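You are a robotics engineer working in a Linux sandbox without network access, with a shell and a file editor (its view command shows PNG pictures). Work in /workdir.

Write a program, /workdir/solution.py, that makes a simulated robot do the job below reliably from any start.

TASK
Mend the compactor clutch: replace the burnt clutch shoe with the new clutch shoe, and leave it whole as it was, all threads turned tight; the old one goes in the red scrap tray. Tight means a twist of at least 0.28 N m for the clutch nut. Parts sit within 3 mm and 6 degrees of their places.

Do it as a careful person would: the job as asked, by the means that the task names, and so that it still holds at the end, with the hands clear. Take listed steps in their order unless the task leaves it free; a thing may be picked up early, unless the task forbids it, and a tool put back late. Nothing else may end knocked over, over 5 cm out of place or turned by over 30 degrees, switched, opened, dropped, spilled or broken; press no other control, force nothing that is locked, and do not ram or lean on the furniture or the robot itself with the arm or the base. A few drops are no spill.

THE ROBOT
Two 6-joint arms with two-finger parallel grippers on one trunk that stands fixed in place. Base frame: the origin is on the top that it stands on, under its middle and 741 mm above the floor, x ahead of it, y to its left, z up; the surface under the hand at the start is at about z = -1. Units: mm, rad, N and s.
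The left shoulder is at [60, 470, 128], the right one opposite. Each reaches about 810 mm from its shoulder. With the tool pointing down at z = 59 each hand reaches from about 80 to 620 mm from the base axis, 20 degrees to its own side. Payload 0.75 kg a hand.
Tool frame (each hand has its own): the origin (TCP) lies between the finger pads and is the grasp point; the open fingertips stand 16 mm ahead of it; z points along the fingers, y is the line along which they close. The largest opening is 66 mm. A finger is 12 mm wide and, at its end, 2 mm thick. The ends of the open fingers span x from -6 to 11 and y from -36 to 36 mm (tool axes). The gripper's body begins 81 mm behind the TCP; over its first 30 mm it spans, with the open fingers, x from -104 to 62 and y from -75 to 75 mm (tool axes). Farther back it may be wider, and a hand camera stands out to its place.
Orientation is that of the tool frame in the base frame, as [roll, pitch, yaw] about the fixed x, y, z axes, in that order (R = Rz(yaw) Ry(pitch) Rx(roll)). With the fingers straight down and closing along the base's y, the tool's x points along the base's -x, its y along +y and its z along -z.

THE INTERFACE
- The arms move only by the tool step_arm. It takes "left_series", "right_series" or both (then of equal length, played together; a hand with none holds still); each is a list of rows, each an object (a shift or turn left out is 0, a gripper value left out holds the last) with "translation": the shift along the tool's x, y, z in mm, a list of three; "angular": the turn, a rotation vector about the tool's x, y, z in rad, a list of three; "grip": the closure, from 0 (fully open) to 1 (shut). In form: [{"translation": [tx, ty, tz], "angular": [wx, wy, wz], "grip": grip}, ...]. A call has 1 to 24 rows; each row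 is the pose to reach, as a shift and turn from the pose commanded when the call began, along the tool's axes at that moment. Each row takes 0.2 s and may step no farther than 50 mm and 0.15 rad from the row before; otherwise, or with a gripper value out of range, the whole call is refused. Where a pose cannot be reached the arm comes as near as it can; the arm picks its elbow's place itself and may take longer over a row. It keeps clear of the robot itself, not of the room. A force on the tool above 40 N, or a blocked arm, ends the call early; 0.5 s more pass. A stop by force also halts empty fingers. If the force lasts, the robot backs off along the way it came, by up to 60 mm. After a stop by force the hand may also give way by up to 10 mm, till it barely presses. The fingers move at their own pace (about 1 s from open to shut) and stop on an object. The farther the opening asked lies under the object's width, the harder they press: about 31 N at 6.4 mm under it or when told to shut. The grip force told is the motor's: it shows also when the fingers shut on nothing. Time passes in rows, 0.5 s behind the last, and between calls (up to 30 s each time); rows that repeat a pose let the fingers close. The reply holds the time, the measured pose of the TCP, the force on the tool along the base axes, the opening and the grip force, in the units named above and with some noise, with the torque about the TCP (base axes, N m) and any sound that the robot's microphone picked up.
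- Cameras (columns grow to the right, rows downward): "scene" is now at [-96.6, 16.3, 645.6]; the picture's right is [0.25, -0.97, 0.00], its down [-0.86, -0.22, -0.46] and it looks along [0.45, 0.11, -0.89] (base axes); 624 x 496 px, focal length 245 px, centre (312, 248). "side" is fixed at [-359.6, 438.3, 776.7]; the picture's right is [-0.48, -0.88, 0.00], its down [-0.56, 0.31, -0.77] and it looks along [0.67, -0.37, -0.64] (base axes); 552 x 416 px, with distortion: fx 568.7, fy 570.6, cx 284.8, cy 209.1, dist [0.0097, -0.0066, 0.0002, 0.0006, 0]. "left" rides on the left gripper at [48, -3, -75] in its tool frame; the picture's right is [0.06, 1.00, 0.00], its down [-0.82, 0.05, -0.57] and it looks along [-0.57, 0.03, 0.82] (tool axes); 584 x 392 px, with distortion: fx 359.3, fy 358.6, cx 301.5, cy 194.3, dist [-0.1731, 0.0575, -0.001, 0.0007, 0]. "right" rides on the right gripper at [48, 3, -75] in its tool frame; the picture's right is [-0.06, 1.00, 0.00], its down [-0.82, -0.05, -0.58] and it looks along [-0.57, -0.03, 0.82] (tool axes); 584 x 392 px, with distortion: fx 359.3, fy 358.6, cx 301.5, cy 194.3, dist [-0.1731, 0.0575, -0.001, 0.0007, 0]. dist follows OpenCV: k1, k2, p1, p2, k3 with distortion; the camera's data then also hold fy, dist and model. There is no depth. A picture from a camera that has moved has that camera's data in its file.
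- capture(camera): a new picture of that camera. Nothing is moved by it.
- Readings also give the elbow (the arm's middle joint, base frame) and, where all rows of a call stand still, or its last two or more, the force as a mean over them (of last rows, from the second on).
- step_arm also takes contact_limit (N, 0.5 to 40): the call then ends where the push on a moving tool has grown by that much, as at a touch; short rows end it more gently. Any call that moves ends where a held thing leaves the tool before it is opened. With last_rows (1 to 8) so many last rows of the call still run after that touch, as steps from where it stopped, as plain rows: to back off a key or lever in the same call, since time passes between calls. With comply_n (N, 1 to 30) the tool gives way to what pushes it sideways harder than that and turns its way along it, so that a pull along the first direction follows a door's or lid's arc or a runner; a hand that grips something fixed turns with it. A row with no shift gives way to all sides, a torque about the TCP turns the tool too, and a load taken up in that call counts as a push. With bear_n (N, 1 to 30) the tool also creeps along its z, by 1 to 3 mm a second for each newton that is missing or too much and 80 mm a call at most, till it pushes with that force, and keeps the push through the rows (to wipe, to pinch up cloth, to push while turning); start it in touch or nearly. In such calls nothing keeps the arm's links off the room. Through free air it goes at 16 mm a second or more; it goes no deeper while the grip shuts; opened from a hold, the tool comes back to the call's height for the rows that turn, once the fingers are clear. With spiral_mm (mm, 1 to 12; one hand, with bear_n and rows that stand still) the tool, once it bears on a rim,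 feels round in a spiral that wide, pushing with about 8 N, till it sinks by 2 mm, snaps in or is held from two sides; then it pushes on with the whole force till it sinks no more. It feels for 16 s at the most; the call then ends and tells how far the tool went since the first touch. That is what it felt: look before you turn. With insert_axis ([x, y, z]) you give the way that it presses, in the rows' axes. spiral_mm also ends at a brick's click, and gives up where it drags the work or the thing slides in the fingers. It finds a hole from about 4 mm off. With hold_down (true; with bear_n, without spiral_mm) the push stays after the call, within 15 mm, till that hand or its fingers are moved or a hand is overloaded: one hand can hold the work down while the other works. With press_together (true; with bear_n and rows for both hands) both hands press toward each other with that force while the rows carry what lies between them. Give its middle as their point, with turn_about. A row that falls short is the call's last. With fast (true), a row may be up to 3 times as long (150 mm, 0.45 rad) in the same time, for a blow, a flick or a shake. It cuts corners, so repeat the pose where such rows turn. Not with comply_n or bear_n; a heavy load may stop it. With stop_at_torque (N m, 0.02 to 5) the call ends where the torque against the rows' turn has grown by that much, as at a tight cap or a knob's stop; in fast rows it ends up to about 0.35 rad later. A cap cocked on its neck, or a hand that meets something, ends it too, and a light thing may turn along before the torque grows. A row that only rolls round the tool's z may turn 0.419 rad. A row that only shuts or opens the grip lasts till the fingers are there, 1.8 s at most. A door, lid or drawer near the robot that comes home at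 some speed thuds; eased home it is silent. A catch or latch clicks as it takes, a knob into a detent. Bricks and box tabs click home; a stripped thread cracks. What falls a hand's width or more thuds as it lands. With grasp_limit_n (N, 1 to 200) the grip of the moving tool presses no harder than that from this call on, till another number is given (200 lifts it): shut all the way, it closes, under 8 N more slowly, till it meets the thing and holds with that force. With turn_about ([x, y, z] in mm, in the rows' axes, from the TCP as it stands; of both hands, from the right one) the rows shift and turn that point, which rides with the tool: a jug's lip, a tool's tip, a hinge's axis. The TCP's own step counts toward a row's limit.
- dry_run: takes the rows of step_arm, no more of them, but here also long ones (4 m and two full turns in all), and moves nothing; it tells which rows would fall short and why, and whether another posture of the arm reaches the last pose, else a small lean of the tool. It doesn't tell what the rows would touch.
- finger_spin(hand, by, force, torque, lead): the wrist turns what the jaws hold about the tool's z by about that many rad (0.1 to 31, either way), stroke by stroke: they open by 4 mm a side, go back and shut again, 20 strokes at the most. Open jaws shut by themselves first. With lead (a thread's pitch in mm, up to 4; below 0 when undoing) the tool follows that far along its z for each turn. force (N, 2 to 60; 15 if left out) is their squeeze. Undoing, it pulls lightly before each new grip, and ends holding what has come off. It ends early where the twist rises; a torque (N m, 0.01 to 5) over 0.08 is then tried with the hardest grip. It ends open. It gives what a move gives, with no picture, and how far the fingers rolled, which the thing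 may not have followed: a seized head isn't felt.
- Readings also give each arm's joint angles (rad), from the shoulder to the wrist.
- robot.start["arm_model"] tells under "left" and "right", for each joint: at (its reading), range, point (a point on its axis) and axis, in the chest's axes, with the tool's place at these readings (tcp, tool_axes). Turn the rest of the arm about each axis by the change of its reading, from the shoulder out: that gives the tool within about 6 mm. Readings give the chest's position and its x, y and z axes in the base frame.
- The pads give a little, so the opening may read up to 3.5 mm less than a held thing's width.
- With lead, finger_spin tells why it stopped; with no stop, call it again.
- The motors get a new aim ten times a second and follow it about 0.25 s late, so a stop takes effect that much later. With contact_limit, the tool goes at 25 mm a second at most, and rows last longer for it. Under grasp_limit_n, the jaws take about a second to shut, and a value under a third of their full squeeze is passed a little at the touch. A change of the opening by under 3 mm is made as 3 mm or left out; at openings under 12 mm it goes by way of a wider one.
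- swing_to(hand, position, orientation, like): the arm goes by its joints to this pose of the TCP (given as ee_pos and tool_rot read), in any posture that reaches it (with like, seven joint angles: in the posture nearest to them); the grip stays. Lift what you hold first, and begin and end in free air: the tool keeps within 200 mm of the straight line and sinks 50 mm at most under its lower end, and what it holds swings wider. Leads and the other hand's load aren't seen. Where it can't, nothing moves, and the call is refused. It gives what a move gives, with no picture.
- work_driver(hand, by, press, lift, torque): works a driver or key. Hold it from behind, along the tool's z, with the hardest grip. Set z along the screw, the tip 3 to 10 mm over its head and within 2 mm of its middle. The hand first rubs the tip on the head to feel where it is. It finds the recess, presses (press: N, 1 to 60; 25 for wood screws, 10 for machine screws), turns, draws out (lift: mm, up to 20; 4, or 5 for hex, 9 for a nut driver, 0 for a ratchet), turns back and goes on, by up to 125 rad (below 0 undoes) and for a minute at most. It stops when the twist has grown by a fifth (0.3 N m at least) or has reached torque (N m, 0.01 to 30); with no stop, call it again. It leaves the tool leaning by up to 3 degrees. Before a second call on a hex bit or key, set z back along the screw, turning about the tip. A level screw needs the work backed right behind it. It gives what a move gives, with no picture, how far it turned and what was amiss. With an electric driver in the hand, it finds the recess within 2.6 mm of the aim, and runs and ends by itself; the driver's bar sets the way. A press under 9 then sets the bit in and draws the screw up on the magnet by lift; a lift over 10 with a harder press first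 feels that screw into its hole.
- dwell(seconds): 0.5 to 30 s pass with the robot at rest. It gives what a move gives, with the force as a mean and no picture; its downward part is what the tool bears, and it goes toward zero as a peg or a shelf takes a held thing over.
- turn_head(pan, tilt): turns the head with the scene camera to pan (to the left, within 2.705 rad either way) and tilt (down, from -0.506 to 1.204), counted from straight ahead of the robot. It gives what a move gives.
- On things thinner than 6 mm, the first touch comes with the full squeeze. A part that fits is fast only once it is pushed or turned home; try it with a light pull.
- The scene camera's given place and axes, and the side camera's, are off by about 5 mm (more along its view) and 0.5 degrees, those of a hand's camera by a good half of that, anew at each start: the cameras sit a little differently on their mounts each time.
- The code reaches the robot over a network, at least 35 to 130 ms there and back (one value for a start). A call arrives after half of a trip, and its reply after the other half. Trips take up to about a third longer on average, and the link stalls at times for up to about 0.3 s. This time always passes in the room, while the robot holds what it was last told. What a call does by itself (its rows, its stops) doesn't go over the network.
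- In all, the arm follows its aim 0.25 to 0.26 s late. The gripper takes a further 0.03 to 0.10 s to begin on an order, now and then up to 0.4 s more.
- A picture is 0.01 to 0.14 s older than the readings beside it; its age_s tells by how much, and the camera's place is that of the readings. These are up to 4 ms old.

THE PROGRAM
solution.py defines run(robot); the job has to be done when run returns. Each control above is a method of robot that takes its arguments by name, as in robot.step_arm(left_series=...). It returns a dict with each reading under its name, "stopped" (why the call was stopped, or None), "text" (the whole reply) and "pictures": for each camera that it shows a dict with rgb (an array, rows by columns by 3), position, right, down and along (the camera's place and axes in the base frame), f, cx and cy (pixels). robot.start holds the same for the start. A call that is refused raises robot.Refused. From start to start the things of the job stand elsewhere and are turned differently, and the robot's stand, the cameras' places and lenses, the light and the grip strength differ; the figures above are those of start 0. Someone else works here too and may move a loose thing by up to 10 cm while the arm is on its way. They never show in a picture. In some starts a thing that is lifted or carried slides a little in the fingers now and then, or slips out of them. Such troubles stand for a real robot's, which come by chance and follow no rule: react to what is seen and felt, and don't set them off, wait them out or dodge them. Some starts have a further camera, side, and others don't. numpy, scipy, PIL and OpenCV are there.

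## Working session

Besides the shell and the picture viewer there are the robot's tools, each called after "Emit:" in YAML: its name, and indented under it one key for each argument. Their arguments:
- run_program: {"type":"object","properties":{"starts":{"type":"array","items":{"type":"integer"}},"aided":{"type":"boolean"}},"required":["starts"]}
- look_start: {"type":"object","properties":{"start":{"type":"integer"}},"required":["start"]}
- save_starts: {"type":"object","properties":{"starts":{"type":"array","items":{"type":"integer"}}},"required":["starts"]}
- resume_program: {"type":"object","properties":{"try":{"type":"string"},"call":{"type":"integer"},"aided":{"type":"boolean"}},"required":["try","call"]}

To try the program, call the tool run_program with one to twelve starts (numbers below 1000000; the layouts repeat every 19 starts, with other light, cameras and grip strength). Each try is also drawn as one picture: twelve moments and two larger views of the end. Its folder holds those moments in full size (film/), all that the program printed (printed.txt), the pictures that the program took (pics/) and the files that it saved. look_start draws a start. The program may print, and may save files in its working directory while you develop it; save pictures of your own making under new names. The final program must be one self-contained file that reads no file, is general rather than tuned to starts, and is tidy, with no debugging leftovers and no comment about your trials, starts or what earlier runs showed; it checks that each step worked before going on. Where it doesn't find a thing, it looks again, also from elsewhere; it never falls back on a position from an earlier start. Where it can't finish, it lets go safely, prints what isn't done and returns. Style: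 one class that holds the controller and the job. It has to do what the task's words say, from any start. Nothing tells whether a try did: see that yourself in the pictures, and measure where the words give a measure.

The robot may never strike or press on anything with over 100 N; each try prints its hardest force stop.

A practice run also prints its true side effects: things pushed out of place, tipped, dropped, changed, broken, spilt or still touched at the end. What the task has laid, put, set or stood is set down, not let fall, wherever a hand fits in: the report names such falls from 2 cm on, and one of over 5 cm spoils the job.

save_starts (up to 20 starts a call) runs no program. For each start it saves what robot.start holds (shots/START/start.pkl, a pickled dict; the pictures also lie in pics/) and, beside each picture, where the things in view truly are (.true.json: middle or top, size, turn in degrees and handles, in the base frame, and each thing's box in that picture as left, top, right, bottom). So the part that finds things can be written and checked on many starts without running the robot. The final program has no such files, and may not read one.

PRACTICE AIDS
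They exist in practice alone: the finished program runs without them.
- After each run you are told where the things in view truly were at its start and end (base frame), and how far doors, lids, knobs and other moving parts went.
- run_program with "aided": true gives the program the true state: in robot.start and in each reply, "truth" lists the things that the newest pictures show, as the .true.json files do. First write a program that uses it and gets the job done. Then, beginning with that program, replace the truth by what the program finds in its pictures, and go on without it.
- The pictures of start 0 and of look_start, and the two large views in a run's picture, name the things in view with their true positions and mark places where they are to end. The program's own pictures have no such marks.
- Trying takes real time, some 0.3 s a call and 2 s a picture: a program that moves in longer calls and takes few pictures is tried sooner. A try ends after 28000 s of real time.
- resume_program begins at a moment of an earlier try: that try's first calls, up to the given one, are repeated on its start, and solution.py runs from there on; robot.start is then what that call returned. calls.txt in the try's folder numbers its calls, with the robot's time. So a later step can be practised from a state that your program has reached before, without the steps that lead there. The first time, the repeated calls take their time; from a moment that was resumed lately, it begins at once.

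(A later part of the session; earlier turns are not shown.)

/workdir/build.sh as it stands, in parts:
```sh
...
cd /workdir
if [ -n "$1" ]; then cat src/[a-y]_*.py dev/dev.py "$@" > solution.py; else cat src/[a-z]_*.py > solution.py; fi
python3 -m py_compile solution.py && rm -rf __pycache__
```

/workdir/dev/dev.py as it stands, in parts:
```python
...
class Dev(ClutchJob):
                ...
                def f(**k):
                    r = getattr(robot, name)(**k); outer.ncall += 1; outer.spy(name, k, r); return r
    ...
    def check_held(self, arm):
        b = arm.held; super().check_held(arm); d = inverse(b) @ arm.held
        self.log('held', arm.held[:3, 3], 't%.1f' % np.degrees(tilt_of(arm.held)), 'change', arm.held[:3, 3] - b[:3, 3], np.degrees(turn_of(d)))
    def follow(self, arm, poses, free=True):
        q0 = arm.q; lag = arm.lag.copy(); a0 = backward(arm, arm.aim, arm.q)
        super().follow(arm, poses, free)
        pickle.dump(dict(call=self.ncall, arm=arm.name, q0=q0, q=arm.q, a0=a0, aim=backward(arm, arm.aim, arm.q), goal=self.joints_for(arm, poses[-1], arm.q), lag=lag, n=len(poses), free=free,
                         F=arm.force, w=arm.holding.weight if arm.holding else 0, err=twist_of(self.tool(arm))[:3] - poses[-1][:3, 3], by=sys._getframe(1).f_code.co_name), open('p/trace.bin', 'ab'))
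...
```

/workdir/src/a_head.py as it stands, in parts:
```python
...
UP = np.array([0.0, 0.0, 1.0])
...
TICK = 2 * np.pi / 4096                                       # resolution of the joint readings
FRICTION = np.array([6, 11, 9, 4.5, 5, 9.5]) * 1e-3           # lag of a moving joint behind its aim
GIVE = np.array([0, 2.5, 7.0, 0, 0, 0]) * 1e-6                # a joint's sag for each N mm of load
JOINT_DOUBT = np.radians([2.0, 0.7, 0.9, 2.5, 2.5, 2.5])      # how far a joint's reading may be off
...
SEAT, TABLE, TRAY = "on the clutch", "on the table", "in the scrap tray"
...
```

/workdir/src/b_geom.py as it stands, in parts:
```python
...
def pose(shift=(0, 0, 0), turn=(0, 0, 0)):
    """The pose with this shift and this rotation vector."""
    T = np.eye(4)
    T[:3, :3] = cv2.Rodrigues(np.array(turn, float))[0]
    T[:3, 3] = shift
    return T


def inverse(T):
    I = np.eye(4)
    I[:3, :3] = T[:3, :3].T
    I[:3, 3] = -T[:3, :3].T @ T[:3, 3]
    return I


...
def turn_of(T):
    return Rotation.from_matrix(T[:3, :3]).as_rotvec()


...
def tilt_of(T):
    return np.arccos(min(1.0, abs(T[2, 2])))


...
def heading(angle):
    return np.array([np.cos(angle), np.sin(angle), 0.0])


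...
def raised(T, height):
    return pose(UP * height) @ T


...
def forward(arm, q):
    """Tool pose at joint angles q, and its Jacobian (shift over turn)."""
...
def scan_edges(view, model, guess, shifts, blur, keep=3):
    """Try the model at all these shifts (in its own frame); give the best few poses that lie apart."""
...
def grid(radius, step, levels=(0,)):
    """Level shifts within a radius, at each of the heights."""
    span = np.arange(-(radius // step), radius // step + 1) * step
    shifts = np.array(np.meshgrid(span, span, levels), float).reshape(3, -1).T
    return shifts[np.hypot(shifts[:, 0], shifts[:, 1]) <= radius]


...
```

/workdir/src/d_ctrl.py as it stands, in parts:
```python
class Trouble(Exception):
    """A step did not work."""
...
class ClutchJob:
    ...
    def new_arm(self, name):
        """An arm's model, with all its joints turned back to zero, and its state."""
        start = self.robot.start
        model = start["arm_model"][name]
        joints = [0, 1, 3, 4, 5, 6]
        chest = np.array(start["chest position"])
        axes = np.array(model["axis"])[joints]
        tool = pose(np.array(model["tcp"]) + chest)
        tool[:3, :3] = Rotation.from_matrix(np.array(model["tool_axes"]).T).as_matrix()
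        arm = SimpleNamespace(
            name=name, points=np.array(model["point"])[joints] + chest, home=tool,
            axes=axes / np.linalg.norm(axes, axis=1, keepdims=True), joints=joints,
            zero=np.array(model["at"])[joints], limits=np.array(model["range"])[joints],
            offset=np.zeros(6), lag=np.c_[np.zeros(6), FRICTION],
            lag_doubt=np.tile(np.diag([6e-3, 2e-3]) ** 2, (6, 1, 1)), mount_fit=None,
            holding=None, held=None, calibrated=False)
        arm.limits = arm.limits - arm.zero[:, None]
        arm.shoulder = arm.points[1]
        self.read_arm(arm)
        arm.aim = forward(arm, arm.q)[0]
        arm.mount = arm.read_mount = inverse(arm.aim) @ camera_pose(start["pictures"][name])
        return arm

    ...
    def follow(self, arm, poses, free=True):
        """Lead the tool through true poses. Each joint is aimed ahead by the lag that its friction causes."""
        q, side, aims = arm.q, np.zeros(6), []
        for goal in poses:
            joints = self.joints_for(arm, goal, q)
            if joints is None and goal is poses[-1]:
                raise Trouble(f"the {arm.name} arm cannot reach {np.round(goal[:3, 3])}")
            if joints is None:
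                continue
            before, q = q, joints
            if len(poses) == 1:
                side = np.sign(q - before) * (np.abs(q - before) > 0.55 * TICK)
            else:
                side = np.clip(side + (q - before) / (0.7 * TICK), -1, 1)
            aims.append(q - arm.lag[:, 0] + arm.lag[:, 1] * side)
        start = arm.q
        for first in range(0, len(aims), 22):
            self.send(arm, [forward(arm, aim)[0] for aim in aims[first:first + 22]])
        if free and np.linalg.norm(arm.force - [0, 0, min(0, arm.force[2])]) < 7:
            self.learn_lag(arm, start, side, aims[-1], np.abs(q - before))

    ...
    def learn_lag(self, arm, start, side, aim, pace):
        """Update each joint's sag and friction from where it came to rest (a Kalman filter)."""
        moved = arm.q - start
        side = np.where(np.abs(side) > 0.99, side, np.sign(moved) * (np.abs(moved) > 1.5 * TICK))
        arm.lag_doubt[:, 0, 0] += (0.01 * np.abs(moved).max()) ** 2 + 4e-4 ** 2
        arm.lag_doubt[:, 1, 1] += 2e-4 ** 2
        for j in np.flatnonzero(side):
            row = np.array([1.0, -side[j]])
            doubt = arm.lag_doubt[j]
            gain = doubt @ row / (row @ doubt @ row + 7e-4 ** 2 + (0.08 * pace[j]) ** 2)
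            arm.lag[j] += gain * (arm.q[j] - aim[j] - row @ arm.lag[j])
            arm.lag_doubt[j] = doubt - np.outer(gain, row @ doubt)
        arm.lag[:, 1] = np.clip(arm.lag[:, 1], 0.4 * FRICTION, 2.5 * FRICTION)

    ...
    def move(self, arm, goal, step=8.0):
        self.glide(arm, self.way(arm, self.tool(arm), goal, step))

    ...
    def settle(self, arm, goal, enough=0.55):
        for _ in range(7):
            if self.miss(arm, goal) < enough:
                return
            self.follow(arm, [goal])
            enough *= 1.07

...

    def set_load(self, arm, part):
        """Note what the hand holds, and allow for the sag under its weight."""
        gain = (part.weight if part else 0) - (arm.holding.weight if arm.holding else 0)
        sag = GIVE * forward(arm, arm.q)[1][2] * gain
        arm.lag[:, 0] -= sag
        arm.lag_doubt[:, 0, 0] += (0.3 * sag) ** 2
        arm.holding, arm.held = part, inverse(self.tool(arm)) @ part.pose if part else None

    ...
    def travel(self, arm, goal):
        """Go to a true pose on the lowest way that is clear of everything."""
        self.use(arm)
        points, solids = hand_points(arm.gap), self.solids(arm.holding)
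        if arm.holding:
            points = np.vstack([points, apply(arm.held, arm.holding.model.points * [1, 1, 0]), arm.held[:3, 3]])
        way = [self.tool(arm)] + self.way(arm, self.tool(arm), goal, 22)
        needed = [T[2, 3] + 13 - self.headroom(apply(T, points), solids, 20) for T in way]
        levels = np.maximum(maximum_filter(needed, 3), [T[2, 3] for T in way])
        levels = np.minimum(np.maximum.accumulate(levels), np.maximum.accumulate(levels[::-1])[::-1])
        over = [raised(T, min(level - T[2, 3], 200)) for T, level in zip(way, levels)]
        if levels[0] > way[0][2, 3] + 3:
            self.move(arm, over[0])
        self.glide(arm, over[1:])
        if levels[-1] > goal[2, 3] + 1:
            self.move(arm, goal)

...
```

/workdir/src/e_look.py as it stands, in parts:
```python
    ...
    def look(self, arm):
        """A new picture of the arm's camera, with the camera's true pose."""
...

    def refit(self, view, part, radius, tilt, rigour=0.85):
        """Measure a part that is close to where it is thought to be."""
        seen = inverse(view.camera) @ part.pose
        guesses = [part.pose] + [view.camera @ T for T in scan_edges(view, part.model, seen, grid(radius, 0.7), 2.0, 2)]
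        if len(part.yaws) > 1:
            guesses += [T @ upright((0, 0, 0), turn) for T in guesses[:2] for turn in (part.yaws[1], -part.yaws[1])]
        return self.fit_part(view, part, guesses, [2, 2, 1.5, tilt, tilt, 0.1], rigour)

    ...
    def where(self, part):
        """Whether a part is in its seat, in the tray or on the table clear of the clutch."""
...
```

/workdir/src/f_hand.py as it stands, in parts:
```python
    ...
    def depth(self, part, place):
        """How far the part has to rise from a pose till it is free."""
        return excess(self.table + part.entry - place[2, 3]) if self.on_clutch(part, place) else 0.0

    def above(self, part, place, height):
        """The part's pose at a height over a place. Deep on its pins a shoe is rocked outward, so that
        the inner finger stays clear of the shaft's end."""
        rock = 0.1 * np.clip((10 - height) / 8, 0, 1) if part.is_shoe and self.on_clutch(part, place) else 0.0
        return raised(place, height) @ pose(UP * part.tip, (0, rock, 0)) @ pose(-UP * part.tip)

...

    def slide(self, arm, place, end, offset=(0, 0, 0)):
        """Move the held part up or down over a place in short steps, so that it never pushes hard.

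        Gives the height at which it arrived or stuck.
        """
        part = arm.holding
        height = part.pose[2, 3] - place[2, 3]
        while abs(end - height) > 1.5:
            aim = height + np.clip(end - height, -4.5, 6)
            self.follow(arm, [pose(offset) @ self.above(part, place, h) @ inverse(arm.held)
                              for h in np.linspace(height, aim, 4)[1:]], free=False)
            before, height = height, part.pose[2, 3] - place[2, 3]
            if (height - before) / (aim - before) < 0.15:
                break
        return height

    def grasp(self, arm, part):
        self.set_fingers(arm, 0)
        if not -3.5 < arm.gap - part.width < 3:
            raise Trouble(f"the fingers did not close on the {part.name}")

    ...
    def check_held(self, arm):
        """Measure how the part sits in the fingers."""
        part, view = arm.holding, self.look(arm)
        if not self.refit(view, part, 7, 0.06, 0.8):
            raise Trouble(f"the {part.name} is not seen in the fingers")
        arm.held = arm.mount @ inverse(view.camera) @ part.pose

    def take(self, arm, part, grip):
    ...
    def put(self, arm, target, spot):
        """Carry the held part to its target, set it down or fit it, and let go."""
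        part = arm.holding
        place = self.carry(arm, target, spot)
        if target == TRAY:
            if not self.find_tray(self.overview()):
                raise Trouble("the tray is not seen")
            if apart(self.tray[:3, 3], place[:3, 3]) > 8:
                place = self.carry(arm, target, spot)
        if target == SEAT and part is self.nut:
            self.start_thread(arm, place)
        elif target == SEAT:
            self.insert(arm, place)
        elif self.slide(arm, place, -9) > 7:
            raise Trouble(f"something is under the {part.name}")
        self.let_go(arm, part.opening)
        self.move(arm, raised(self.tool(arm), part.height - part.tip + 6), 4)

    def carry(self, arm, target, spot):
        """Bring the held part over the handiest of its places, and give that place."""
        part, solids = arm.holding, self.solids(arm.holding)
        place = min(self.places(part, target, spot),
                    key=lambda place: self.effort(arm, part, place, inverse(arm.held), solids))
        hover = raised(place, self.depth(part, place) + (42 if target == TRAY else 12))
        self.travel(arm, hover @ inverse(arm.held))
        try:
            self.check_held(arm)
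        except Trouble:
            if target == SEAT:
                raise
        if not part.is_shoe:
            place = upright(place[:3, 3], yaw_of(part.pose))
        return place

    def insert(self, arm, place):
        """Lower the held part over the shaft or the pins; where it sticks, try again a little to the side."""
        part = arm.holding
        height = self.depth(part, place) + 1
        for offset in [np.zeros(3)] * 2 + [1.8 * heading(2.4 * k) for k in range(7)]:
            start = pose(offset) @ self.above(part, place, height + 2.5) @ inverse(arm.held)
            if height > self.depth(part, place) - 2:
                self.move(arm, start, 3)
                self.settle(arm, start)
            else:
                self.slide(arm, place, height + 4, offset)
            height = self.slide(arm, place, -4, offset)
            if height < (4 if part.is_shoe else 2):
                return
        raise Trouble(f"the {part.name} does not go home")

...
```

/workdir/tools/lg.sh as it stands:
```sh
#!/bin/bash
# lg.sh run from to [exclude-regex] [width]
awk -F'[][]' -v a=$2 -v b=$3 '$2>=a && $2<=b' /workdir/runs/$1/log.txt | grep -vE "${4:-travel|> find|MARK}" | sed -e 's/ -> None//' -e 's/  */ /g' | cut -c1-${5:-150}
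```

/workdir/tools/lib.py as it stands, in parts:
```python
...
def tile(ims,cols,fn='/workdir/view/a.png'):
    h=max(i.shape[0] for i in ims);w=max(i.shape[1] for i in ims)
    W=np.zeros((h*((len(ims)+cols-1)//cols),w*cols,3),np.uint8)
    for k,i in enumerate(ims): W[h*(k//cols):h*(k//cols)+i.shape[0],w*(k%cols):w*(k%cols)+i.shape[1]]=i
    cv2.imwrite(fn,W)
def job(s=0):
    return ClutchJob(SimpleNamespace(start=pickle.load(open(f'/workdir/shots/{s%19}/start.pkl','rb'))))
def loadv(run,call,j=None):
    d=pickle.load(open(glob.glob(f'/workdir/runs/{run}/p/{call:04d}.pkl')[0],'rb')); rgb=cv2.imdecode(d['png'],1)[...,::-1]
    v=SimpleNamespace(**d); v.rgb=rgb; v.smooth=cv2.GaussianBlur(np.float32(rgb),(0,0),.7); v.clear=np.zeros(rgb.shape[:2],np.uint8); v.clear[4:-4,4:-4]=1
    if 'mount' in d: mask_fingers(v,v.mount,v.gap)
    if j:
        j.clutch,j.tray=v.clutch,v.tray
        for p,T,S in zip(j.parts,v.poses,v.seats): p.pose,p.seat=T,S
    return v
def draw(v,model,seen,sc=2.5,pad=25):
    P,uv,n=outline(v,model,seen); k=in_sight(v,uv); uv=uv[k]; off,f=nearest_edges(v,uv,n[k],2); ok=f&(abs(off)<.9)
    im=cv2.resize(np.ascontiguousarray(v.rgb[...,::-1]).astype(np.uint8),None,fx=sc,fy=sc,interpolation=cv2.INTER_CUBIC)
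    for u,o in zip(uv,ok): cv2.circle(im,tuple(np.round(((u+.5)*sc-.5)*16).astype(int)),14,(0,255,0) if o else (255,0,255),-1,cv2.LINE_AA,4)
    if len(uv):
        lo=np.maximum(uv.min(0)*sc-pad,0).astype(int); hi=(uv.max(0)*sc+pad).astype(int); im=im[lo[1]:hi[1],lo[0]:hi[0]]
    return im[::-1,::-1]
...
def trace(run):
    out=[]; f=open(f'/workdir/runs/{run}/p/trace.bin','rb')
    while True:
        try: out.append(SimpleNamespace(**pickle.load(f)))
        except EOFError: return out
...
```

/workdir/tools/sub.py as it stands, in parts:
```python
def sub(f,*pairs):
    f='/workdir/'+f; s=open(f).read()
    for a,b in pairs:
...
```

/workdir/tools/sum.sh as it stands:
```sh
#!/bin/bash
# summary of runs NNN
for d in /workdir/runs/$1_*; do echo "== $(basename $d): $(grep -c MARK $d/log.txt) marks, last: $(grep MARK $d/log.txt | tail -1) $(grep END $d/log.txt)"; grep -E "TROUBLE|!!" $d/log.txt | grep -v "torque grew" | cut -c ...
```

```bash
cd /workdir && grep T-A runs/027_start6/log.txt | sed -e 's/  */ /g' -e 's/ T \[[^]]*\]//'
```

```text
[3] (0, 0, -1.5) 1 0 T-A [ 1.8 1.2 -1.2] q-aim [-1.1 8.9 -7.7 -2.8 2.4 6.1] F [1.6 1.7 1.4]
[4] (0, 0, -1.5) 1 0 T-A [ 2. 1.2 -1.6] q-aim [-2. 10.4 -8.3 -1.9 3.3 5.3] F [0.4 1.4 1. ]
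[5] (0, 0, -1.5) 1 0 T-A [ 1.7 1.1 -2.2] q-aim [-1.5 9.4 -5. -1.9 1. 5.9] F [0.5 1.8 0.5]
[6] (0, 0, -1.5) 1 0 T-A [ 1.8 1.3 -1.9] q-aim [-1.5 10.3 -7.2 -1.9 2.3 5.9] F [0.6 2.2 0. ]
[7] (0, 0, -1.5) 1 0 T-A [ 2.1 1.3 -1.4] q-aim [-2.1 11. -9.7 -1.9 4.1 5.2] F [0.1 1.1 1.2]
[8] (0, 0, -1.5) 1 0 T-A [ 1.9 1.6 -1. ] q-aim [ -1.3 11.7 -11.9 -1.9 5.7 6. ] F [1.5 1.7 1.2]
[9] (0, 0, -1.5) 1 0 T-A [ 1.8 1.4 -1.6] q-aim [-1.3 10.7 -8.7 -1.9 3.4 6. ] F [1.8 2.2 1.2]
[10] (0, 0, -1.5) 1 0 T-A [ 1.9 1.6 -1.1] q-aim [ -1.3 11.6 -11.5 -1.9 5.3 6.1] F [0.6 1.8 1.2]
[11] (0, 0, -1.5) 1 0 T-A [ 1.9 1.4 -2.4] q-aim [-0.9 12. -7.7 -3.2 2.9 6.5] F [1.5 1.8 0.3]
[12] (0, 0, -1.5) 1 0 T-A [ 2.1 2.1 -1.6] q-aim [ -0.7 12.2 -10.5 -2.8 2. 6.7] F [1.7 1.7 0.2]
[13] (0, 0, -1.5) 1 0 T-A [ 2.2 2.1 -2. ] q-aim [ -1.1 12.9 -10.1 -2.3 1.8 6.3] F [1.4 1.6 0.4]
[14] (0, 0, -1.5) 1 0 T-A [ 2.2 1.9 -2.2] q-aim [-1.4 12.3 -8.7 -2.3 0.9 6. ] F [1.4 1.7 0.9]
[15] (0, 0, -1.5) 1 0 T-A [ 2. 1.8 -1.4] q-aim [ -1.1 11.7 -10.6 -2.3 3.5 6.3] F [1.6 2.1 0.6]
[16] (0, 0, -1.5) 1 0 T-A [ 1.9 1.5 -2. ] q-aim [-1.2 12.2 -9.2 -2.3 3.8 6.2] F [1.7 2.2 0.7]
[17] (0, 0, 0) 1 0 T-A [ 1.9 1.5 -2. ] q-aim [-1.2 12.2 -9.2 -2.3 3.8 6.2] F [1.4 1.5 2.8]
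[18] (0, 0, 0) 1 0 T-A [ 1.9 1.5 -2. ] q-aim [-1.2 12.2 -9.2 -2.3 3.8 6.2] F [1.1 3.1 2. ]
[19] (0, 0, 0) 1 0 T-A [ 1.9 1.5 -2. ] q-aim [-1.2 12.2 -9.2 -2.3 3.8 6.2] F [1. 2.2 1.2]
[20] (0, 0, 0) 1 0 T-A [ 1.9 1.5 -2. ] q-aim [-1.2 12.2 -9.2 -2.3 3.8 6.2] F [1. 2.5 0.6]
[21] (0, 0, 0) 1 0 T-A [ 1.9 1.5 -2. ] q-aim [-1.2 12.2 -9.2 -2.3 3.8 6.2] F [1.7 2.5 1.2]
[22] (0, 0, -3) 3 0 T-A [ 2. 1.7 -2.3] q-aim [-1.2 12.9 -9.2 -2.3 3.1 6.3] F [ 0.8 2.6 -0.1]
[23] (0, 0, -3) 3 0 T-A [ 2.3 2.3 -1.6] q-aim [ -1.1 13.8 -12.6 -2.3 3.4 6.4] F [1.7 2.2 2.2]
[24] (0, 0, -3) 3 0 T-A [ 2.3 1.6 -1.9] q-aim [ -2. 13.2 -10.9 -2.3 4.5 5.5] F [0.6 1.9 1. ]
[25] (0, 0, -3) 3 0 T-A [ 2.4 1.9 -2. ] q-aim [ -1.8 14.3 -12. -2.3 4.5 5.7] F [0.7 1.6 0.6]
[26] (0, 0, -3) 3 0 T-A [ 2. 1.6 -2.4] q-aim [-1.3 12.8 -8.7 -2.3 2.7 6.2] F [1.3 2.4 1.5]
[27] (0, 0, -3) 3 0 T-A [ 2. 1.5 -2.4] q-aim [-1.4 12.6 -8.4 -2.3 2.6 6.1] F [1.3 2.4 0.2]
[28] (0, 0, -3) 3 0 T-A [ 1.8 1.3 -2.1] q-aim [-1.7 12.8 -9.8 -1.4 5.5 5.9] F [0.6 2.3 1.3]
[29] (0, 0, -3) 3 0 T-A [ 1.9 1.3 -3.5] q-aim [-1.4 12.1 -4.1 -2.3 -1.2 6.2] F [0.8 2.7 0.5]
[30] (0, 0, -3) 3 0 T-A [ 2.1 1.6 -1. ] q-aim [ -1.8 11.9 -12.3 -1.9 5.8 5.8] F [0.9 2.3 0.2]
[31] (0, 0, -3) 3 0 T-A [ 2.3 1.8 -0.3] q-aim [ -2. 11.2 -13.6 -1.8 5.6 3.6] F [1. 1.2 0.4]
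[32] (0, 0, -3) 1 6 T-A [ 2.2 1.2 -1.1] q-aim [-2.5 9.5 -8.7 -1.9 2.4 3.1] F [0.9 1.7 1.5]
[33] (0, 0, -3) 1 6 T-A [ 2.3 1.7 -0.4] q-aim [ -2.1 9.4 -11. -1.8 2.5 4.5] F [0.6 2.2 0.8]
[34] (0, 0, -3) 1 6 T-A [2.2 1.7 0.1] q-aim [ -1.4 7.9 -10.6 -2.7 2. 5.3] F [ 1.4 1.5 -0.2]
[35] (0, 0, -3) 1 6 T-A [2.3 1.5 0. ] q-aim [-1.9 7.5 -9.8 -2.7 1.5 4.9] F [ 0.4 0.7 -0.4]
[36] (0, 0, -3) 1 6 T-A [2. 1.2 0.5] q-aim [-1.6 5.9 -9.4 -2.7 2.7 5.2] F [0.8 0.1 0.9]
[37] (0, 0, -3) 1 6 T-A [ 1.7 1. -0.1] q-aim [-0.9 4.5 -5.6 -3.2 -0.6 6. ] F [1. 1. 0.7]
[38] (0, 0, -3) 1 6 T-A [1.7 0.8 0.1] q-aim [-1.2 3.8 -5.4 -3.2 -0.1 5.8] F [1. 0.8 0.3]
[39] (0, 0, -3) 1 6 T-A [1.5 0.6 0.6] q-aim [-1.9 2.1 -4.8 -1.4 0.1 4.8] F [ 0.3 1.1 -0.1]
[40] (0, 0, 3) 3 0 T-A [ 1. -0.5 -2.7] q-aim [-1.7 4.4 3.3 -2.3 -3.1 4.2] F [-0.4 -0.9 -0.8]
[41] (0, 0, 3) 3 0 T-A [ 0.4 -1.4 -3.6] q-aim [-1.4 5.6 4.8 -2.4 0.9 5.4] F [-0.5 -0.4 -0.7]
[42] (0, 0, 3) 3 0 T-A [ 0.4 -1.5 -4.5] q-aim [-2. 6.8 6.2 -1.5 0.1 4.7] F [-0.1 -0.2 -0.7]
[43] (0, 0, 3) 3 0 T-A [ 0.6 -1.3 -4.7] q-aim [-2.2 7.6 5.8 -1.5 -0.4 4.5] F [-0.4 -0.9 -1. ]
[44] (0, 0, 3) 3 0 T-A [ 0.5 -1.3 -5.2] q-aim [-1.3 8.7 6.1 -2.8 0.1 4.5] F [-0.6 -1. -2. ]
[45] (0, 0, 3) 3 0 T-A [ 0.7 -1.1 -4.7] q-aim [-1.5 9.3 3.6 -2.8 1.9 4.3] F [-0.1 -0.6 -0.9]
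[46] (0, 0, 3) 3 0 T-A [ 0.8 -0.4 -5.5] q-aim [-1.3 9.8 5.6 -1.9 -3.2 4.4] F [-0.1 0.1 -1.7]
[47] (0, 0, 3) 3 0 T-A [ 0.6 -1. -6.6] q-aim [-1.6 10.9 7.9 -2. -2.2 4.1] F [-0.4 0.1 -0.9]
[48] (0, 0, 3) 3 0 T-A [ 1. -0.5 -6. ] q-aim [-1.4 11.5 5.1 -2.8 -1.8 4.3] F [ 0.5 -0.5 -1.5]
[49] (0, 0, 3) 3 0 T-A [ 0.7 -0.8 -6.7] q-aim [-1.6 11.3 7.7 -1.9 -2.3 5.1] F [ 0.4 0.2 -0.7]
[50] (0, 0, 3) 3 0 T-A [ 0.8 -0.6 -6.6] q-aim [-1.1 13.6 4.3 -2.8 1.4 5.5] F [ 0.3 0. -1.2]
[51] (0, 0, 3) 3 0 T-A [ 0.9 -0.7 -6.7] q-aim [-1.4 13.3 5. -2.9 0.9 5.2] F [-0.8 -0.4 -1.1]
[52] (0, 0, 0) 1 0 T-A [ 0.9 -0.7 -6.7] q-aim [-1.4 13.3 5. -2.9 0.9 5.2] F [-0.4 0.1 -0.5]
[53] (0, 0, 0) 1 0 T-A [ 0.9 -0.7 -6.7] q-aim [-1.4 13.3 5. -2.9 0.9 5.2] F [ 0.3 -0.2 -1.9]
[54] (0, 0, 0) 1 0 T-A [ 0.9 -0.7 -6.7] q-aim [-1.4 13.3 5. -2.9 0.9 5.2] F [-0.9 0.8 -2.3]
[55] (0, 0, 0) 1 0 T-A [ 0.9 -0.7 -6.7] q-aim [-1.4 13.3 5. -2.9 0.9 5.2] F [-0.9 -0.2 -1.5]
[56] (0, 0, 0) 1 0 T-A [ 0.9 -0.7 -6.7] q-aim [-1.4 13.3 5. -2.9 0.9 5.2] F [-0.9 0.2 -1.2]
[57] (1.5, -0.8, 0) 1 0 T-A [-0.6 0.1 -6.7] q-aim [ 3. 13.2 5.2 -2.9 0.9 9.6] F [-0.5 0. -0.8]
[58] (1.5, -0.8, 0) 1 0 T-A [-2.1 0.9 -6.6] q-aim [ 7.4 13.1 5. -3. 1.2 10. ] F [-0.6 0.8 -1.9]
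[59] (1.5, -0.8, 0) 1 0 T-A [-2. 0.8 -6.5] q-aim [ 7.1 12.9 4.9 -3.1 1.4 7.7] F [-0.8 -0.5 -1.2]
[60] (1.5, -0.8, 0) 1 0 T-A [-1.7 0.7 -6.6] q-aim [ 5.6 11.9 6.6 -1.8 -0.9 8.2] F [-0.1 0.5 -2.2]
[61] (1.5, -0.8, 0) 1 0 T-A [-1.9 0.7 -6.5] q-aim [ 6.4 10.9 7.5 -2.3 -1.8 6.9] F [ 0.3 -1. -0.4]
[62] (1.5, -0.8, 0) 1 0 T-A [-1.4 0.6 -6.4] q-aim [ 5.1 11.4 6.5 -2.4 -1.3 5.7] F [ 0. 0.5 -0.3]
[63] (1.5, -0.8, 0) 1 0 T-A [-1.3 0.8 -6.2] q-aim [ 5.2 12.1 5. -2.4 -0.5 5.8] F [ 0.3 0. -0.2]
[64] (1.5, -0.8, 0) 1 0 T-A [-1.6 1. -5.6] q-aim [ 6.2 12. 3. -2.5 1.5 6.7] F [-0.9 -0.6 -0.9]
[65] (1.5, -0.8, 0) 1 0 T-A [-1.9 1.3 -4.7] q-aim [ 6.7 10.4 2.1 -1.6 1.4 7.3] F [ 0.2 0. -0.1]
[66] (1.5, -0.8, 0) 1 0 T-A [-1.6 1.2 -4.8] q-aim [ 6. 10.6 2.2 -1.6 1.1 6.5] F [ 0.2 0.7 -0.8]
```

```bash
cd /workdir
cat > /tmp/t.py <<'EOF'
exec(open('/workdir/tools/lib.py').read())
from scipy.optimize import minimize
np.set_printoptions(precision=2,suppress=True,linewidth=200)
S=[]
for run in ('026_start0','026_start6','026_start9'):
    j=job(int(run.split('t')[-1]))
    for arm in j.arms:
        tr=[t for t in trace(run) if t.arm==arm.name and t.aim is not None and t.goal is not None]
        for t in tr:
            t.side=(t.aim-t.goal+t.lag[:,0])/t.lag[:,1]; t.Jz=forward(arm,t.q)[1][2]; t.moved=t.q-t.q0
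            t.clean=abs(t.F[2]+t.w)<4 and np.hypot(*t.F[:2])<5
            t.s=np.where(abs(t.side)>.95,np.sign(t.side),np.sign(t.moved)*(abs(t.moved)>1.5*TICK))
        S.append(tr)
def sim(k,p,slides=True):
    R,Qm,Q0,Qf,f0,Pf,give=np.abs(p); E=[];fs=[]
    for tr in S:
        x=np.array([0,f0]); P=np.diag([6,Pf])**2; w=0
        for t in tr:
            if t.w!=w:
                sag=give*1e-3*t.Jz[k]*(t.w-w); x[0]-=sag; P[0,0]+=(.3*sag)**2; w=t.w
            P[0,0]+=(Qm*abs(t.moved).max())**2+Q0**2; P[1,1]+=Qf**2
            if not t.clean or t.s[k]==0: continue
            r=np.array([1,-t.s[k]]); e=(t.q[k]-t.aim[k])*1e3-r@x
            if t.by!='glide': E.append(e)
            if t.free or slides:
                g=P@r/(r@P@r+R*R); x=x+g*e; P=P-np.outer(g,r@P)
        fs.append(x[1])
    return np.sqrt(np.mean(np.square(E))),np.array(fs)
for k in range(6):
    p0=[.7,10,.4,.2,FRICTION[k]*1e3,2,GIVE[k]*1e6]
    p1=[2,5,.3,.1,FRICTION[k]*1e3,2,max(GIVE[k]*1e6,.1)]
    r=minimize(lambda p:sim(k,p)[0],p1,method='Nelder-Mead',options=dict(maxfev=250))
    print(k,'old %.2f'%sim(k,p0,False)[0],'guess %.2f'%sim(k,p1)[0],'best %.2f'%r.fun,'noslide %.2f'%sim(k,r.x,False)[0],np.abs(r.x),sim(k,r.x)[1])
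EOF
python3 /tmp/t.py
```

```text
0 old 1.87 guess 1.77 best 1.66 noslide 1.76 [1.86 9.28 1.25 0.01 5.22 0.49 0.22] [4.98 4.63 5.07 5.08 5.18 4.17]
1 old 5.26 guess 3.26 best 2.89 noslide 4.68 [ 0.46  2.68  0.39  0.1  10.47  2.04  4.89] [12.88 13.6   9.88 12.8   8.24  9.88]
2 old 5.84 guess 4.28 best 4.05 noslide 4.65 [ 3.72  1.84  1.58  0.01 11.91  3.61  3.5 ] [7.62 7.37 6.03 6.69 4.2  8.34]
3 old 2.78 guess 2.31 best 2.28 noslide 2.63 [1.57 4.71 0.37 0.16 5.05 0.97 0.1 ] [1.9  2.37 2.03 1.52 3.78 1.48]
4 old 5.37 guess 4.19 best 4.14 noslide 4.83 [3.01 2.61 0.72 0.11 1.39 0.1  0.19] [2.13 3.24 1.14 0.84 1.41 1.86]
5 old 3.67 guess 3.38 best 3.28 noslide 3.41 [3.76 8.67 1.43 0.17 4.09 1.78 0.08] [4.86 5.61 5.04 4.5  3.98 3.17]
```

```bash
cd /workdir && tools/lg.sh 026_start0 335 470 "travel|> find|MARK|let_go|where|plan" 135 | head -70; grep -A14 "> insert" runs/026_start6/log.txt | grep -E "insert|slide" | head -12 | cut -c1-140
```

```text
[335] !! step_arm stopped in row 7 (right hand): the held thing left the tool; the commanded pose is now the measured one
[341] see new_shoe sup 1.00 n 221 [ -77.6 -296. -0.3] y46.9 t0.0 TRUE [11. 37. 46.] y74.0 t0
[341] > take new shoe <[ 1.9 -3. 28.9] y90 t6.9>
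[345] see new_shoe sup 0.95 n 187 [ -77.3 -296.6 -0.2] y47.0 t0.4 TRUE [11. 37. 46.] y74.0 t0
[346] settle x1 miss 0.61 | r [ -73.4 -297.2 42. ] t6.9 F[0.2 0.4 1.6] Tz0.0 gap39.0/0.1
[347] settle x0 miss 0.81 | r [ -73.9 -296.3 28.9] t6.6 F[ 0.2 -0.4 1. ] Tz0.06 gap39.0/0.0
[348] grasp new shoe | r [ -74.4 -296.9 28.1] t6.9 F[ 0. -0.8 2.2] Tz0.05 gap23.4/30.6
[350] slide to (8.00) -> 8.04 | r [ -74.5 -297.1 36.1] t6.9 F[-0.3 1.5 -2.9] Tz-0.01 gap22.6/31.9 part[ -77.6 -296.6 7.9]
[350] > put on the clutch None
[355] see new_shoe sup 0.91 n 163 [-37.6 -10.9 69.5] y-167.6 t3.5 TRUE [11. 37. 46.] y74.0 t0
[355] held [ 4.43 2.71 27.17] t8.9 change [ 1.94 1.05 -1.07] [ 2.64 -1.6 -1.23]
[355] > insert <[284.8 34.3 45.4] y-166 t0.0>
[357] settle x1 miss 0.56 | r [-39.9 -6.6 91.4] t9.1 F[ 1.5 4.5 -1.5] Tz0.06 gap22.4/30.9 part[-37.7 -9.3 64. ]
[359] slide to (-4 [0. 0. 0.]) -> 16.20 | r [-38.9 -6. 89.6] t9.2 F[-0.7 -0.8 1.5] Tz-0.01 gap22.4/31.1 part[-36.6 -8.6 62.2]
[366] settle x6 miss 0.61 | r [-39.3 -6.7 92.9] t8.9 F[ 0. -4.3 -2.8] Tz0.02 gap22.4/30.8 part[-37.1 -9.5 65.5]
[368] slide to (-4 [0. 0. 0.]) -> 16.00 | r [-38.9 -5.8 89.4] t9.2 F[ 1. -0.5 5.3] Tz-0.06 gap22.4/30.6 part[-36.7 -8.4 62. ]
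[373] settle x4 miss 0.58 | r [-37.6 -6.1 90.9] t8.9 F[ 2. 4.6 -2.1] Tz0.01 gap22.4/30.8 part[-35.4 -8.9 63.5]
[375] slide to (-4 [1.8 0. 0. ]) -> 16.21 | r [-36.8 -5.4 89.6] t9.3 F[1.3 0.2 8.8] Tz0.02 gap22.4/30.9 part[-34.5 -8.1 62.2]
[381] settle x5 miss 0.38 | r [-41. -5.1 92.7] t8.8 F[-0.3 -0.8 -2.4] Tz-0.03 gap22.4/30.8 part[-38.9 -7.9 65.3]
[383] slide to (-4 [-1.33 1.22 0. ]) -> 15.71 | r [-40.7 -4.3 89.1] t9.2 F[-0.6 -0.3 9.5] Tz-0.01 gap22.4/31.1 part[-38.4 -6.9 61.7]
[385] settle x1 miss 0.22 | r [-39.4 -7.9 91.6] t9.0 F[ 1.5 4. -2.3] Tz-0.01 gap22.4/31.2 part[-37.2 -10.6 64.2]
[389] slide to (-4 [ 0.16 -1.79 0. ]) -> 5.92 | r [-42.3 -8.5 79.1] t14.4 F[ 1.4 4. -0.2] Tz0.04 gap22.9/30.7 part[-37.7 -10.5 51.9]
[391] slide to (9.92 [1.1 1.43 0. ]) -> 6.51 | r [-40.8 -6.9 79.9] t8.5 F[-2.6 -5.3 -2.8] Tz0.01 gap22.6/31.8 part[-38.7 -10. 52.5]
[393] slide to (-4 [1.1 1.43 0. ]) -> 5.70 | r [-42.4 -7.6 78.9] t13.8 F[-1.1 -1.4 2.1] Tz0.0 gap22.9/31.4 part[-38. -9.9 51.7]
[394] slide to (9.70 [-1.77 -0.31 0. ]) -> 9.30 | r [-41.1 -7.5 82.7] t9.1 F[-1.1 -3.4 -0.6] Tz0.01 gap22.6/30.8 part[-38.9 -10.3 55.3]
[396] slide to (-4 [-1.77 -0.31 0. ]) -> 6.43 | r [-42.6 -8.2 79.6] t14.5 F[0.7 1. 1.4] Tz0.05 gap23.0/30.7 part[-37.9 -10.3 52.4]
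[397] slide to (10.43 [ 1.52 -0.97 0. ]) -> 9.70 | r [-40. -8.1 83.1] t8.8 F[-2.4 -3.5 -1.9] Tz0.02 gap22.9/31.1 part[-37.9 -10.9 55.7]
[399] slide to (-4 [ 1.52 -0.97 0. ]) -> 6.12 | r [-42.5 -8.1 79.3] t14.3 F[-0.3 1.4 2.4] Tz0.02 gap23.0/30.9 part[-37.9 -10.2 52.1]
[400] slide to (10.12 [-0.47 1.74 0. ]) -> 9.11 | r [-39.9 -7.2 82.5] t8.6 F[-1.6 -5.5 -3.2] Tz-0.05 gap22.9/31.1 part[-37.8 -10.2 55.1
[402] slide to (-4 [-0.47 1.74 0. ]) -> 5.21 | r [-42.2 -7.8 78.4] t13.8 F[-0.7 -0.9 2. ] Tz0.04 gap23.0/31.2 part[-37.7 -10.2 51.2]
[402] TROUBLE in insert the new shoe does not go home | r [-42.2 -7.8 78.4] t13.8 F[-0.7 -0.9 2. ] Tz0.04 gap23.0/31.2 part[-37.7 -10.2
[404] slide to (17.29) -> 17.99 | r [-39.4 -7.9 96.6] t9.1 F[-1.2 -2.6 -2.5] Tz-0.01 gap22.9/31.1 part[-37.2 -10.6 69.2]
[405] > put on the table [ 292. -104. -0.62]
[409] see new_shoe sup 0.94 n 170 [ -30.2 -146.6 5.8] y150.4 t0.4 TRUE [11. 37. 46.] y74.0 t0
[409] held [ 3.46 2.22 32.03] t8.2 change [-0.97 -0.49 4.86] [-0.07 0.66 0.38]
[412] slide to (-9) -> 0.17 | r [ -30.2 -143.9 32.3] t8.3 F[-1.4 -2.2 6.5] Tz0.0 gap22.9/30.8 part[ -29.3 -146.6 0.2]
[419] see new_shoe sup 1.00 n 210 [ -29.1 -146.1 -0.3] y149.8 t0.2 TRUE [11. 37. 46.] y74.0 t0
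[419] > take new shoe <[ 1.9 -3. 28.9] y90 t6.9>
[423] see new_shoe sup 0.94 n 184 [ -29.5 -146.1 -0.1] y150.0 t0.5 TRUE [11. 37. 46.] y74.0 t0
[424] settle x1 miss 0.80 | r [ -29.8 -142.2 42.4] t6.4 F[ 1. 1.8 -0.5] Tz0.0 gap38.9/0.0
[425] settle x0 miss 0.42 | r [ -29.7 -142.8 29.2] t6.6 F[0.2 1.1 1.3] Tz-0.02 gap38.9/0.0
[426] grasp new shoe | r [ -29.4 -144.4 27.3] t6.8 F[-0.7 0.2 4. ] Tz0.01 gap23.4/31.1
[429] slide to (8.00) -> 6.51 | r [ -30.9 -144.4 33.8] t7.0 F[-1.1 0.8 -3. ] Tz-0.04 gap22.4/31.3 part[ -31. -146.5 6.4]
[429] > put on the clutch None
[433] see new_shoe sup 0.91 n 163 [-33.8 -10.1 71.7] y-166.2 t6.1 TRUE [11. 37. 46.] y74.0 t0
[433] held [ 1.54 0.19 27.1 ] t1.0 change [-0.08 -2.28 -0.2 ] [-0.32 6.31 -0.01]
[433] > insert <[284.8 34.3 45.4] y-166 t0.0>
[434] settle x0 miss 0.55 | r [-37.7 -7.5 92. ] t1.2 F[-2.4 -3.8 -2. ] Tz-0.07 gap22.4/31.1 part[-36.9 -9.1 64.9]
[440] slide to (-4 [0. 0. 0.]) -> 1.82 | r [-39.9 -7.8 74.7] t6.6 F[-0.8 -1.4 9.5] Tz0.26 gap22.4/31.4 part[-36.6 -8.8 47.8]
[447] see new_shoe sup 0.99 n 221 [-37.1 -8.3 45.6] y-166.4 t0.2 TRUE [11. 37. 46.] y74.0 t0
[449] see cover sup 0.93 n 218 [-247.3 122.9 -0.2] y1.8 t0.4 TRUE [-248. 121. 0.] y-59.0 t0
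[449] > take cover <[ 1.5 -2.6 21. ] y120 t0.0>
[456] see cover sup 0.72 n 125 [-248.1 120.8 0.7] y2.1 t0.5 TRUE [-248. 121. 0.] y-59.0 t0
[458] settle x2 miss 0.50 | l [-246.9 118.3 39. ] t0.5 F[-0.8 1.9 -0.2] Tz0.01 gap55.8/0.1
[459] settle x0 miss 0.99 | l [-245.6 118.7 21. ] t0.6 F[-0.4 0.1 0.6] Tz0.03 gap55.8/0.1
[460] grasp cover | l [-245.3 118.7 20.7] t0.7 F[-0.5 -0.1 2.2] Tz0.05 gap33.4/31.2
[461] slide to (8.00) -> 6.77 | l [-244.2 117.2 27.5] t0.4 F[ 0.2 -0.3 -3.7] Tz0.0 gap33.4/30.9 part[-247. 119.3 7.4]
[461] > put on the clutch None
[465] see cover sup 0.62 n 90 [ 0.3 2.5 141.2] y13.4 t1.4 TRUE [ 1. 3. 139.] y-48.0 t1
[465] held [ 4.37 0. 18.93] t0.9 change [ 1.04 1.06 -1.14] [ 0.82 0.42 -0.51]
[465] > insert <[322.2 43.3 66.4] y13 t0.0>
[319]  > insert <[228.8 -31.7  35.9] y-168 t0.0>
[331]   slide to (-4 [0. 0. 0.]) -> 0.92 | r [-39.2 -10.5  75.6] t7.8 F[-0.4 -5.5  6.9] Tz-0.02 gap22.8/20.7 part[-36.3  -7.7  46.9]
[355]  > insert <[266.4 -23.8  56.9] y41 t0.0>
[389]   slide to (-4 [0. 0. 0.]) -> 0.92 | r [ 0.5  0.6 88.8] t0.4 F[-0.5 -2.6  3.1] Tz0.0 gap33.6/21.0 part[ 0.4 -0.3 67.9]
[409]  > insert <[266.4 -23.8  38.9] y-17 t0.0>
[434]   slide to (-4 [0. 0. 0.]) -> 39.03 | r [  1.5   3.8 145.7] t0.4 F[ 0.3 -0.1 -4.5] Tz-0.01 gap29.9/21.4 part[ 0.8  1.3 88. ]
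[435]   slide to (43.03 [0. 0. 0.]) -> 42.02 | r [  0.5   1.5 148.6] t0.5 F[-1.  -1.7 -5.9] Tz-0.03 gap29.9/21.2 part[-0.5 -1.8 91. ]
[444]   slide to (-4 [0. 0. 0.]) -> 31.22 | r [  1.6   4.1 137.9] t0.5 F[ 0.2  0.2 -3.8] Tz0.02 gap29.9/21.0 part[ 1.   1.7 80.2]
[446]   slide to (35.22 [1.8 0.  0. ]) -> 37.13 | r [  2.5   3.9 143.8] t0.2 F[ 0.5  0.9 -4. ] Tz-0.01 gap29.9/21.7 part[ 1.6  1.3 86.1]
[449]   slide to (-4 [1.8 0.  0. ]) -> 33.43 | r [  3.2   4.  140.1] t0.3 F[-0.5  0.  -3.6] Tz-0.02 gap29.9/21.1 part[ 2.5  1.5 82.4]
[450]   slide to (37.43 [-1.33  1.22  0.  ]) -> 37.39 | r [ -0.7   3.5 144. ] t0.3 F[ 0.6  0.4 -6.3] Tz0.03 gap29.9/20.6 part[-1.7  0.4 86.4
[455]   slide to (-4 [-1.33  1.22  0.  ]) -> 32.01 | r [  0.5   5.5 138.7] t0.5 F[-0.2 -0.9 -3.6] Tz0.01 gap29.9/21.0 part[-0.2  3.2 81. ]
```

```bash
cd /workdir && cat > /tmp/e.py <<'EOF'
exec(open('tools/sub.py').read())
sub('src/a_head.py',
('''FRICTION = np.array([6, 11, 9, 4.5, 5, 9.5]) * 1e-3           # lag of a moving joint behind its aim
GIVE = np.array([0, 2.5, 7.0, 0, 0, 0]) * 1e-6 ''','''FRICTION = np.array([5, 11, 7.5, 2.5, 2, 5]) * 1e-3           # lag of a moving joint behind its aim
JITTER = np.array([1.8, 1.3, 3.5, 1.6, 3.2, 3]) * 1e-3        # scatter of where it comes to rest
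GIVE = np.array([0, 4.5, 4.0, 0, 0, 0]) * 1e-6 '''))
sub('src/d_ctrl.py',
('lag_doubt=np.tile(np.diag([6e-3, 2e-3]) ** 2, (6, 1, 1))','lag_doubt=np.array([np.diag([6e-3, f / 5]) ** 2 for f in FRICTION])'),
('''        if free and np.linalg.norm(arm.force - [0, 0, min(0, arm.force[2])]) < 7:
''','''        if np.linalg.norm(arm.force + UP * self.weight(arm)) < (9 if free else 5.5):
'''),
('''        arm.lag_doubt[:, 0, 0] += (0.01 * np.abs(moved).max()) ** 2 + 4e-4 ** 2
        arm.lag_doubt[:, 1, 1] += 2e-4 ** 2
''','''        arm.lag_doubt[:, 0, 0] += (4e-3 * np.abs(moved).max()) ** 2 + (0.35 * JITTER) ** 2
        arm.lag_doubt[:, 1, 1] += 1e-4 ** 2
'''),
('7e-4 ** 2 + (0.08 * pace[j]) ** 2','JITTER[j] ** 2 + (0.08 * pace[j]) ** 2'),
('''    def set_load(self, arm, part):''','''    def weight(self, arm):
        return arm.holding.weight if arm.holding else 0.0

    def set_load(self, arm, part):'''),
('''        gain = (part.weight if part else 0) - (arm.holding.weight if arm.holding else 0)
        sag = GIVE * forward(arm, arm.q)[1][2] * gain
''','''        sag = GIVE * forward(arm, arm.q)[1][2] * ((part.weight if part else 0) - self.weight(arm))
'''),
('needed = [T[2, 3] + 13 - self','needed = [T[2, 3] + (18 if arm.holding else 13) - self'))
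s=open('src/f_hand.py').read()
a=s.index('    def slide('); b=s.index('    def grasp(')
s=s[:a]+'''    def slide(self, arm, place, end, offset=(0, 0, 0)):
        """Move the held part up or down over a place in short steps, so that it never pushes hard.

        Gives the height at which it arrived or stuck.
        """
        part = arm.holding
        height = aim = part.pose[2, 3] - place[2, 3]
        way = np.sign(end - height)
        while way * (end - height) > 1.5:
            trail, push = way * (aim - height), -way * (arm.force[2] + part.weight)
            if trail > 9 or trail > 2 and push > (12 if way > 0 else 6.5 + part.weight):
                break
            before = aim if trail > 0 else height
            aim = before + way * np.clip(way * (end - before), 1.5, 2.5 if push > 4.5 else 5 + way)
            self.follow(arm, [pose(offset) @ self.above(part, place, h) @ inverse(arm.held)
                              for h in np.linspace(before, aim, 4)[1:]], free=False)
            height = part.pose[2, 3] - place[2, 3]
        return height

'''+s[b:]
open('src/f_hand.py','w').write(s)
sub('src/f_hand.py',
('''        """Measure how the part sits in the fingers."""
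        part, view = arm.holding, self.look(arm)
        if not self.refit(view, part, 7, 0.06, 0.8):
            raise Trouble(f"the {part.name} is not seen in the fingers")
        arm.held = arm.mount @ inverse(view.camera) @ part.pose
''','''        """Measure how the part sits in the fingers. Tells whether it is seen there."""
        part, view = arm.holding, self.look(arm)
        seen = self.refit(view, part, 7, 0.06, 0.75, np.arange(-13.5, 3.1, 1.5))
        if seen:
            arm.held = arm.mount @ inverse(view.camera) @ part.pose
        return seen
'''),
('''        hover = raised(place, self.depth(part, place) + (42 if target == TRAY else 12))
        self.travel(arm, hover @ inverse(arm.held))
        try:
            self.check_held(arm)
        except Trouble:
            if target == SEAT:
                raise
''','''        hover = raised(place, self.depth(part, place) + (46 if target == TRAY else 17))
        self.travel(arm, hover @ inverse(arm.held))
        if not self.check_held(arm):
            if target == SEAT:
                raise Trouble(f"the {part.name} is not seen in the fingers")
            place = raised(place, 9)                # it may have slid down
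'''),
('elif self.slide(arm, place, -9) > 7:','elif self.slide(arm, place, -20) > 7:'),
('''        height = self.depth(part, place) + 1
        for offset in [np.zeros(3)] * 2 + [1.8 * heading(2.4 * k) for k in range(7)]:
            start = pose(offset) @ self.above(part, place, height + 2.5) @ inverse(arm.held)
            if height > self.depth(part, place) - 2:
                self.move(arm, start, 3)
                self.settle(arm, start)
            else:
                self.slide(arm, place, height + 4, offset)
            height = self.slide(arm, place, -4, offset)
            if height < (4 if part.is_shoe else 2):
                return
''','''        height = free = self.depth(part, place)
        for offset in [np.zeros(3)] * 2 + [1.8 * heading(2.4 * k) for k in range(7)]:
            if height > free - 3:
                start = pose(offset) @ self.above(part, place, free + 4) @ inverse(arm.held)
                self.move(arm, start, 3)
                self.settle(arm, start)
            else:
                self.slide(arm, place, height + 4, offset)
            if self.slide(arm, place, -10, offset) > 2:
                self.check_held(arm)
            height = part.pose[2, 3] - place[2, 3]
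            if height <= (4 if part.is_shoe else 2):
                return
'''))
sub('src/e_look.py',
('def refit(self, view, part, radius, tilt, rigour=0.85):','def refit(self, view, part, radius, tilt, rigour=0.85, levels=(0,)):'),
('''        seen = inverse(view.camera) @ part.pose
        guesses = [part.pose] + [view.camera @ T for T in scan_edges(view, part.model, seen, grid(radius, 0.7), 2.0, 2)]
''','''        found = scan_edges(view, part.model, inverse(view.camera) @ part.pose, grid(radius, 0.7, levels), 2.0)
        guesses = [part.pose] + [view.camera @ T for T in found]
'''))
sub('dev/dev.py',("b = arm.held; super().check_held(arm);","b = arm.held; r = super().check_held(arm);"),
("np.degrees(turn_of(d)))\n","np.degrees(turn_of(d)), r); return r\n"))
EOF
python3 /tmp/e.py; cat > tools/h1.py <<'EOF'
# re-run held fits: h1.py run:call:part ...
exec(open('/workdir/tools/lib.py').read())
ims=[]
for a in sys.argv[1:]:
    run,call,name=a.split(':'); j=job(); v=loadv(run,int(call),j); p=[p for p in j.parts if p.name.startswith(name)][0]; P0=p.pose; fits=[]
    bf=j.best_fit
    def spy(*a,**k): f=bf(*a,**k); fits.append((f,a[1])); return f
    j.best_fit=spy; j.look=lambda arm:v; arm=j.arms[0]; arm.holding=p; arm.mount=v.mount
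    t=time.time(); ok=j.check_held(arm); f,m=fits[-1]; T=v.camera@f.seen
    print(a,ok,'sup %.2f'%f.support,T[:3,3]-j.clutch[:3,3],'d',T[:3,3]-P0[:3,3],'tilt %.1f'%np.degrees(tilt_of(T)),'%.1fs'%(time.time()-t))
    im=draw(v,m,f.seen,1.3); ims.append(im[:420,:520])
tile(ims,3)
EOF
python3 tools/h1.py 026_start9:212:drum 026_start9:221:drum 025_start0:419:cover 025_start0:510:cover 026_start0:465:cover 026_start0:355:new
```

```text
026_start9:212:drum True sup 0.83 [-239.62  -87.43    3.78] d [-0.83 -0.29 -9.07] tilt 0.4 0.2s
026_start9:221:drum True sup 0.89 [  20.58 -244.97    3.37] d [-0.9  -0.09 -9.11] tilt 0.4 0.2s
025_start0:419:cover True sup 0.78 [  2.77   2.54 143.81] d [-0.26  0.51 -2.31] tilt 1.5 0.2s
025_start0:510:cover True sup 0.80 [185.34 269.26   4.57] d [ 0.12 -0.16 -6.02] tilt 0.5 0.2s
026_start0:465:cover True sup 0.61 [  0.28   2.58 141.21] d [0.14 0.78 1.34] tilt 1.3 0.2s
026_start0:355:new True sup 0.92 [-35.33  -9.47  67.83] d [ 1.25 -0.72 -0.4 ] tilt 5.6 0.3s
```

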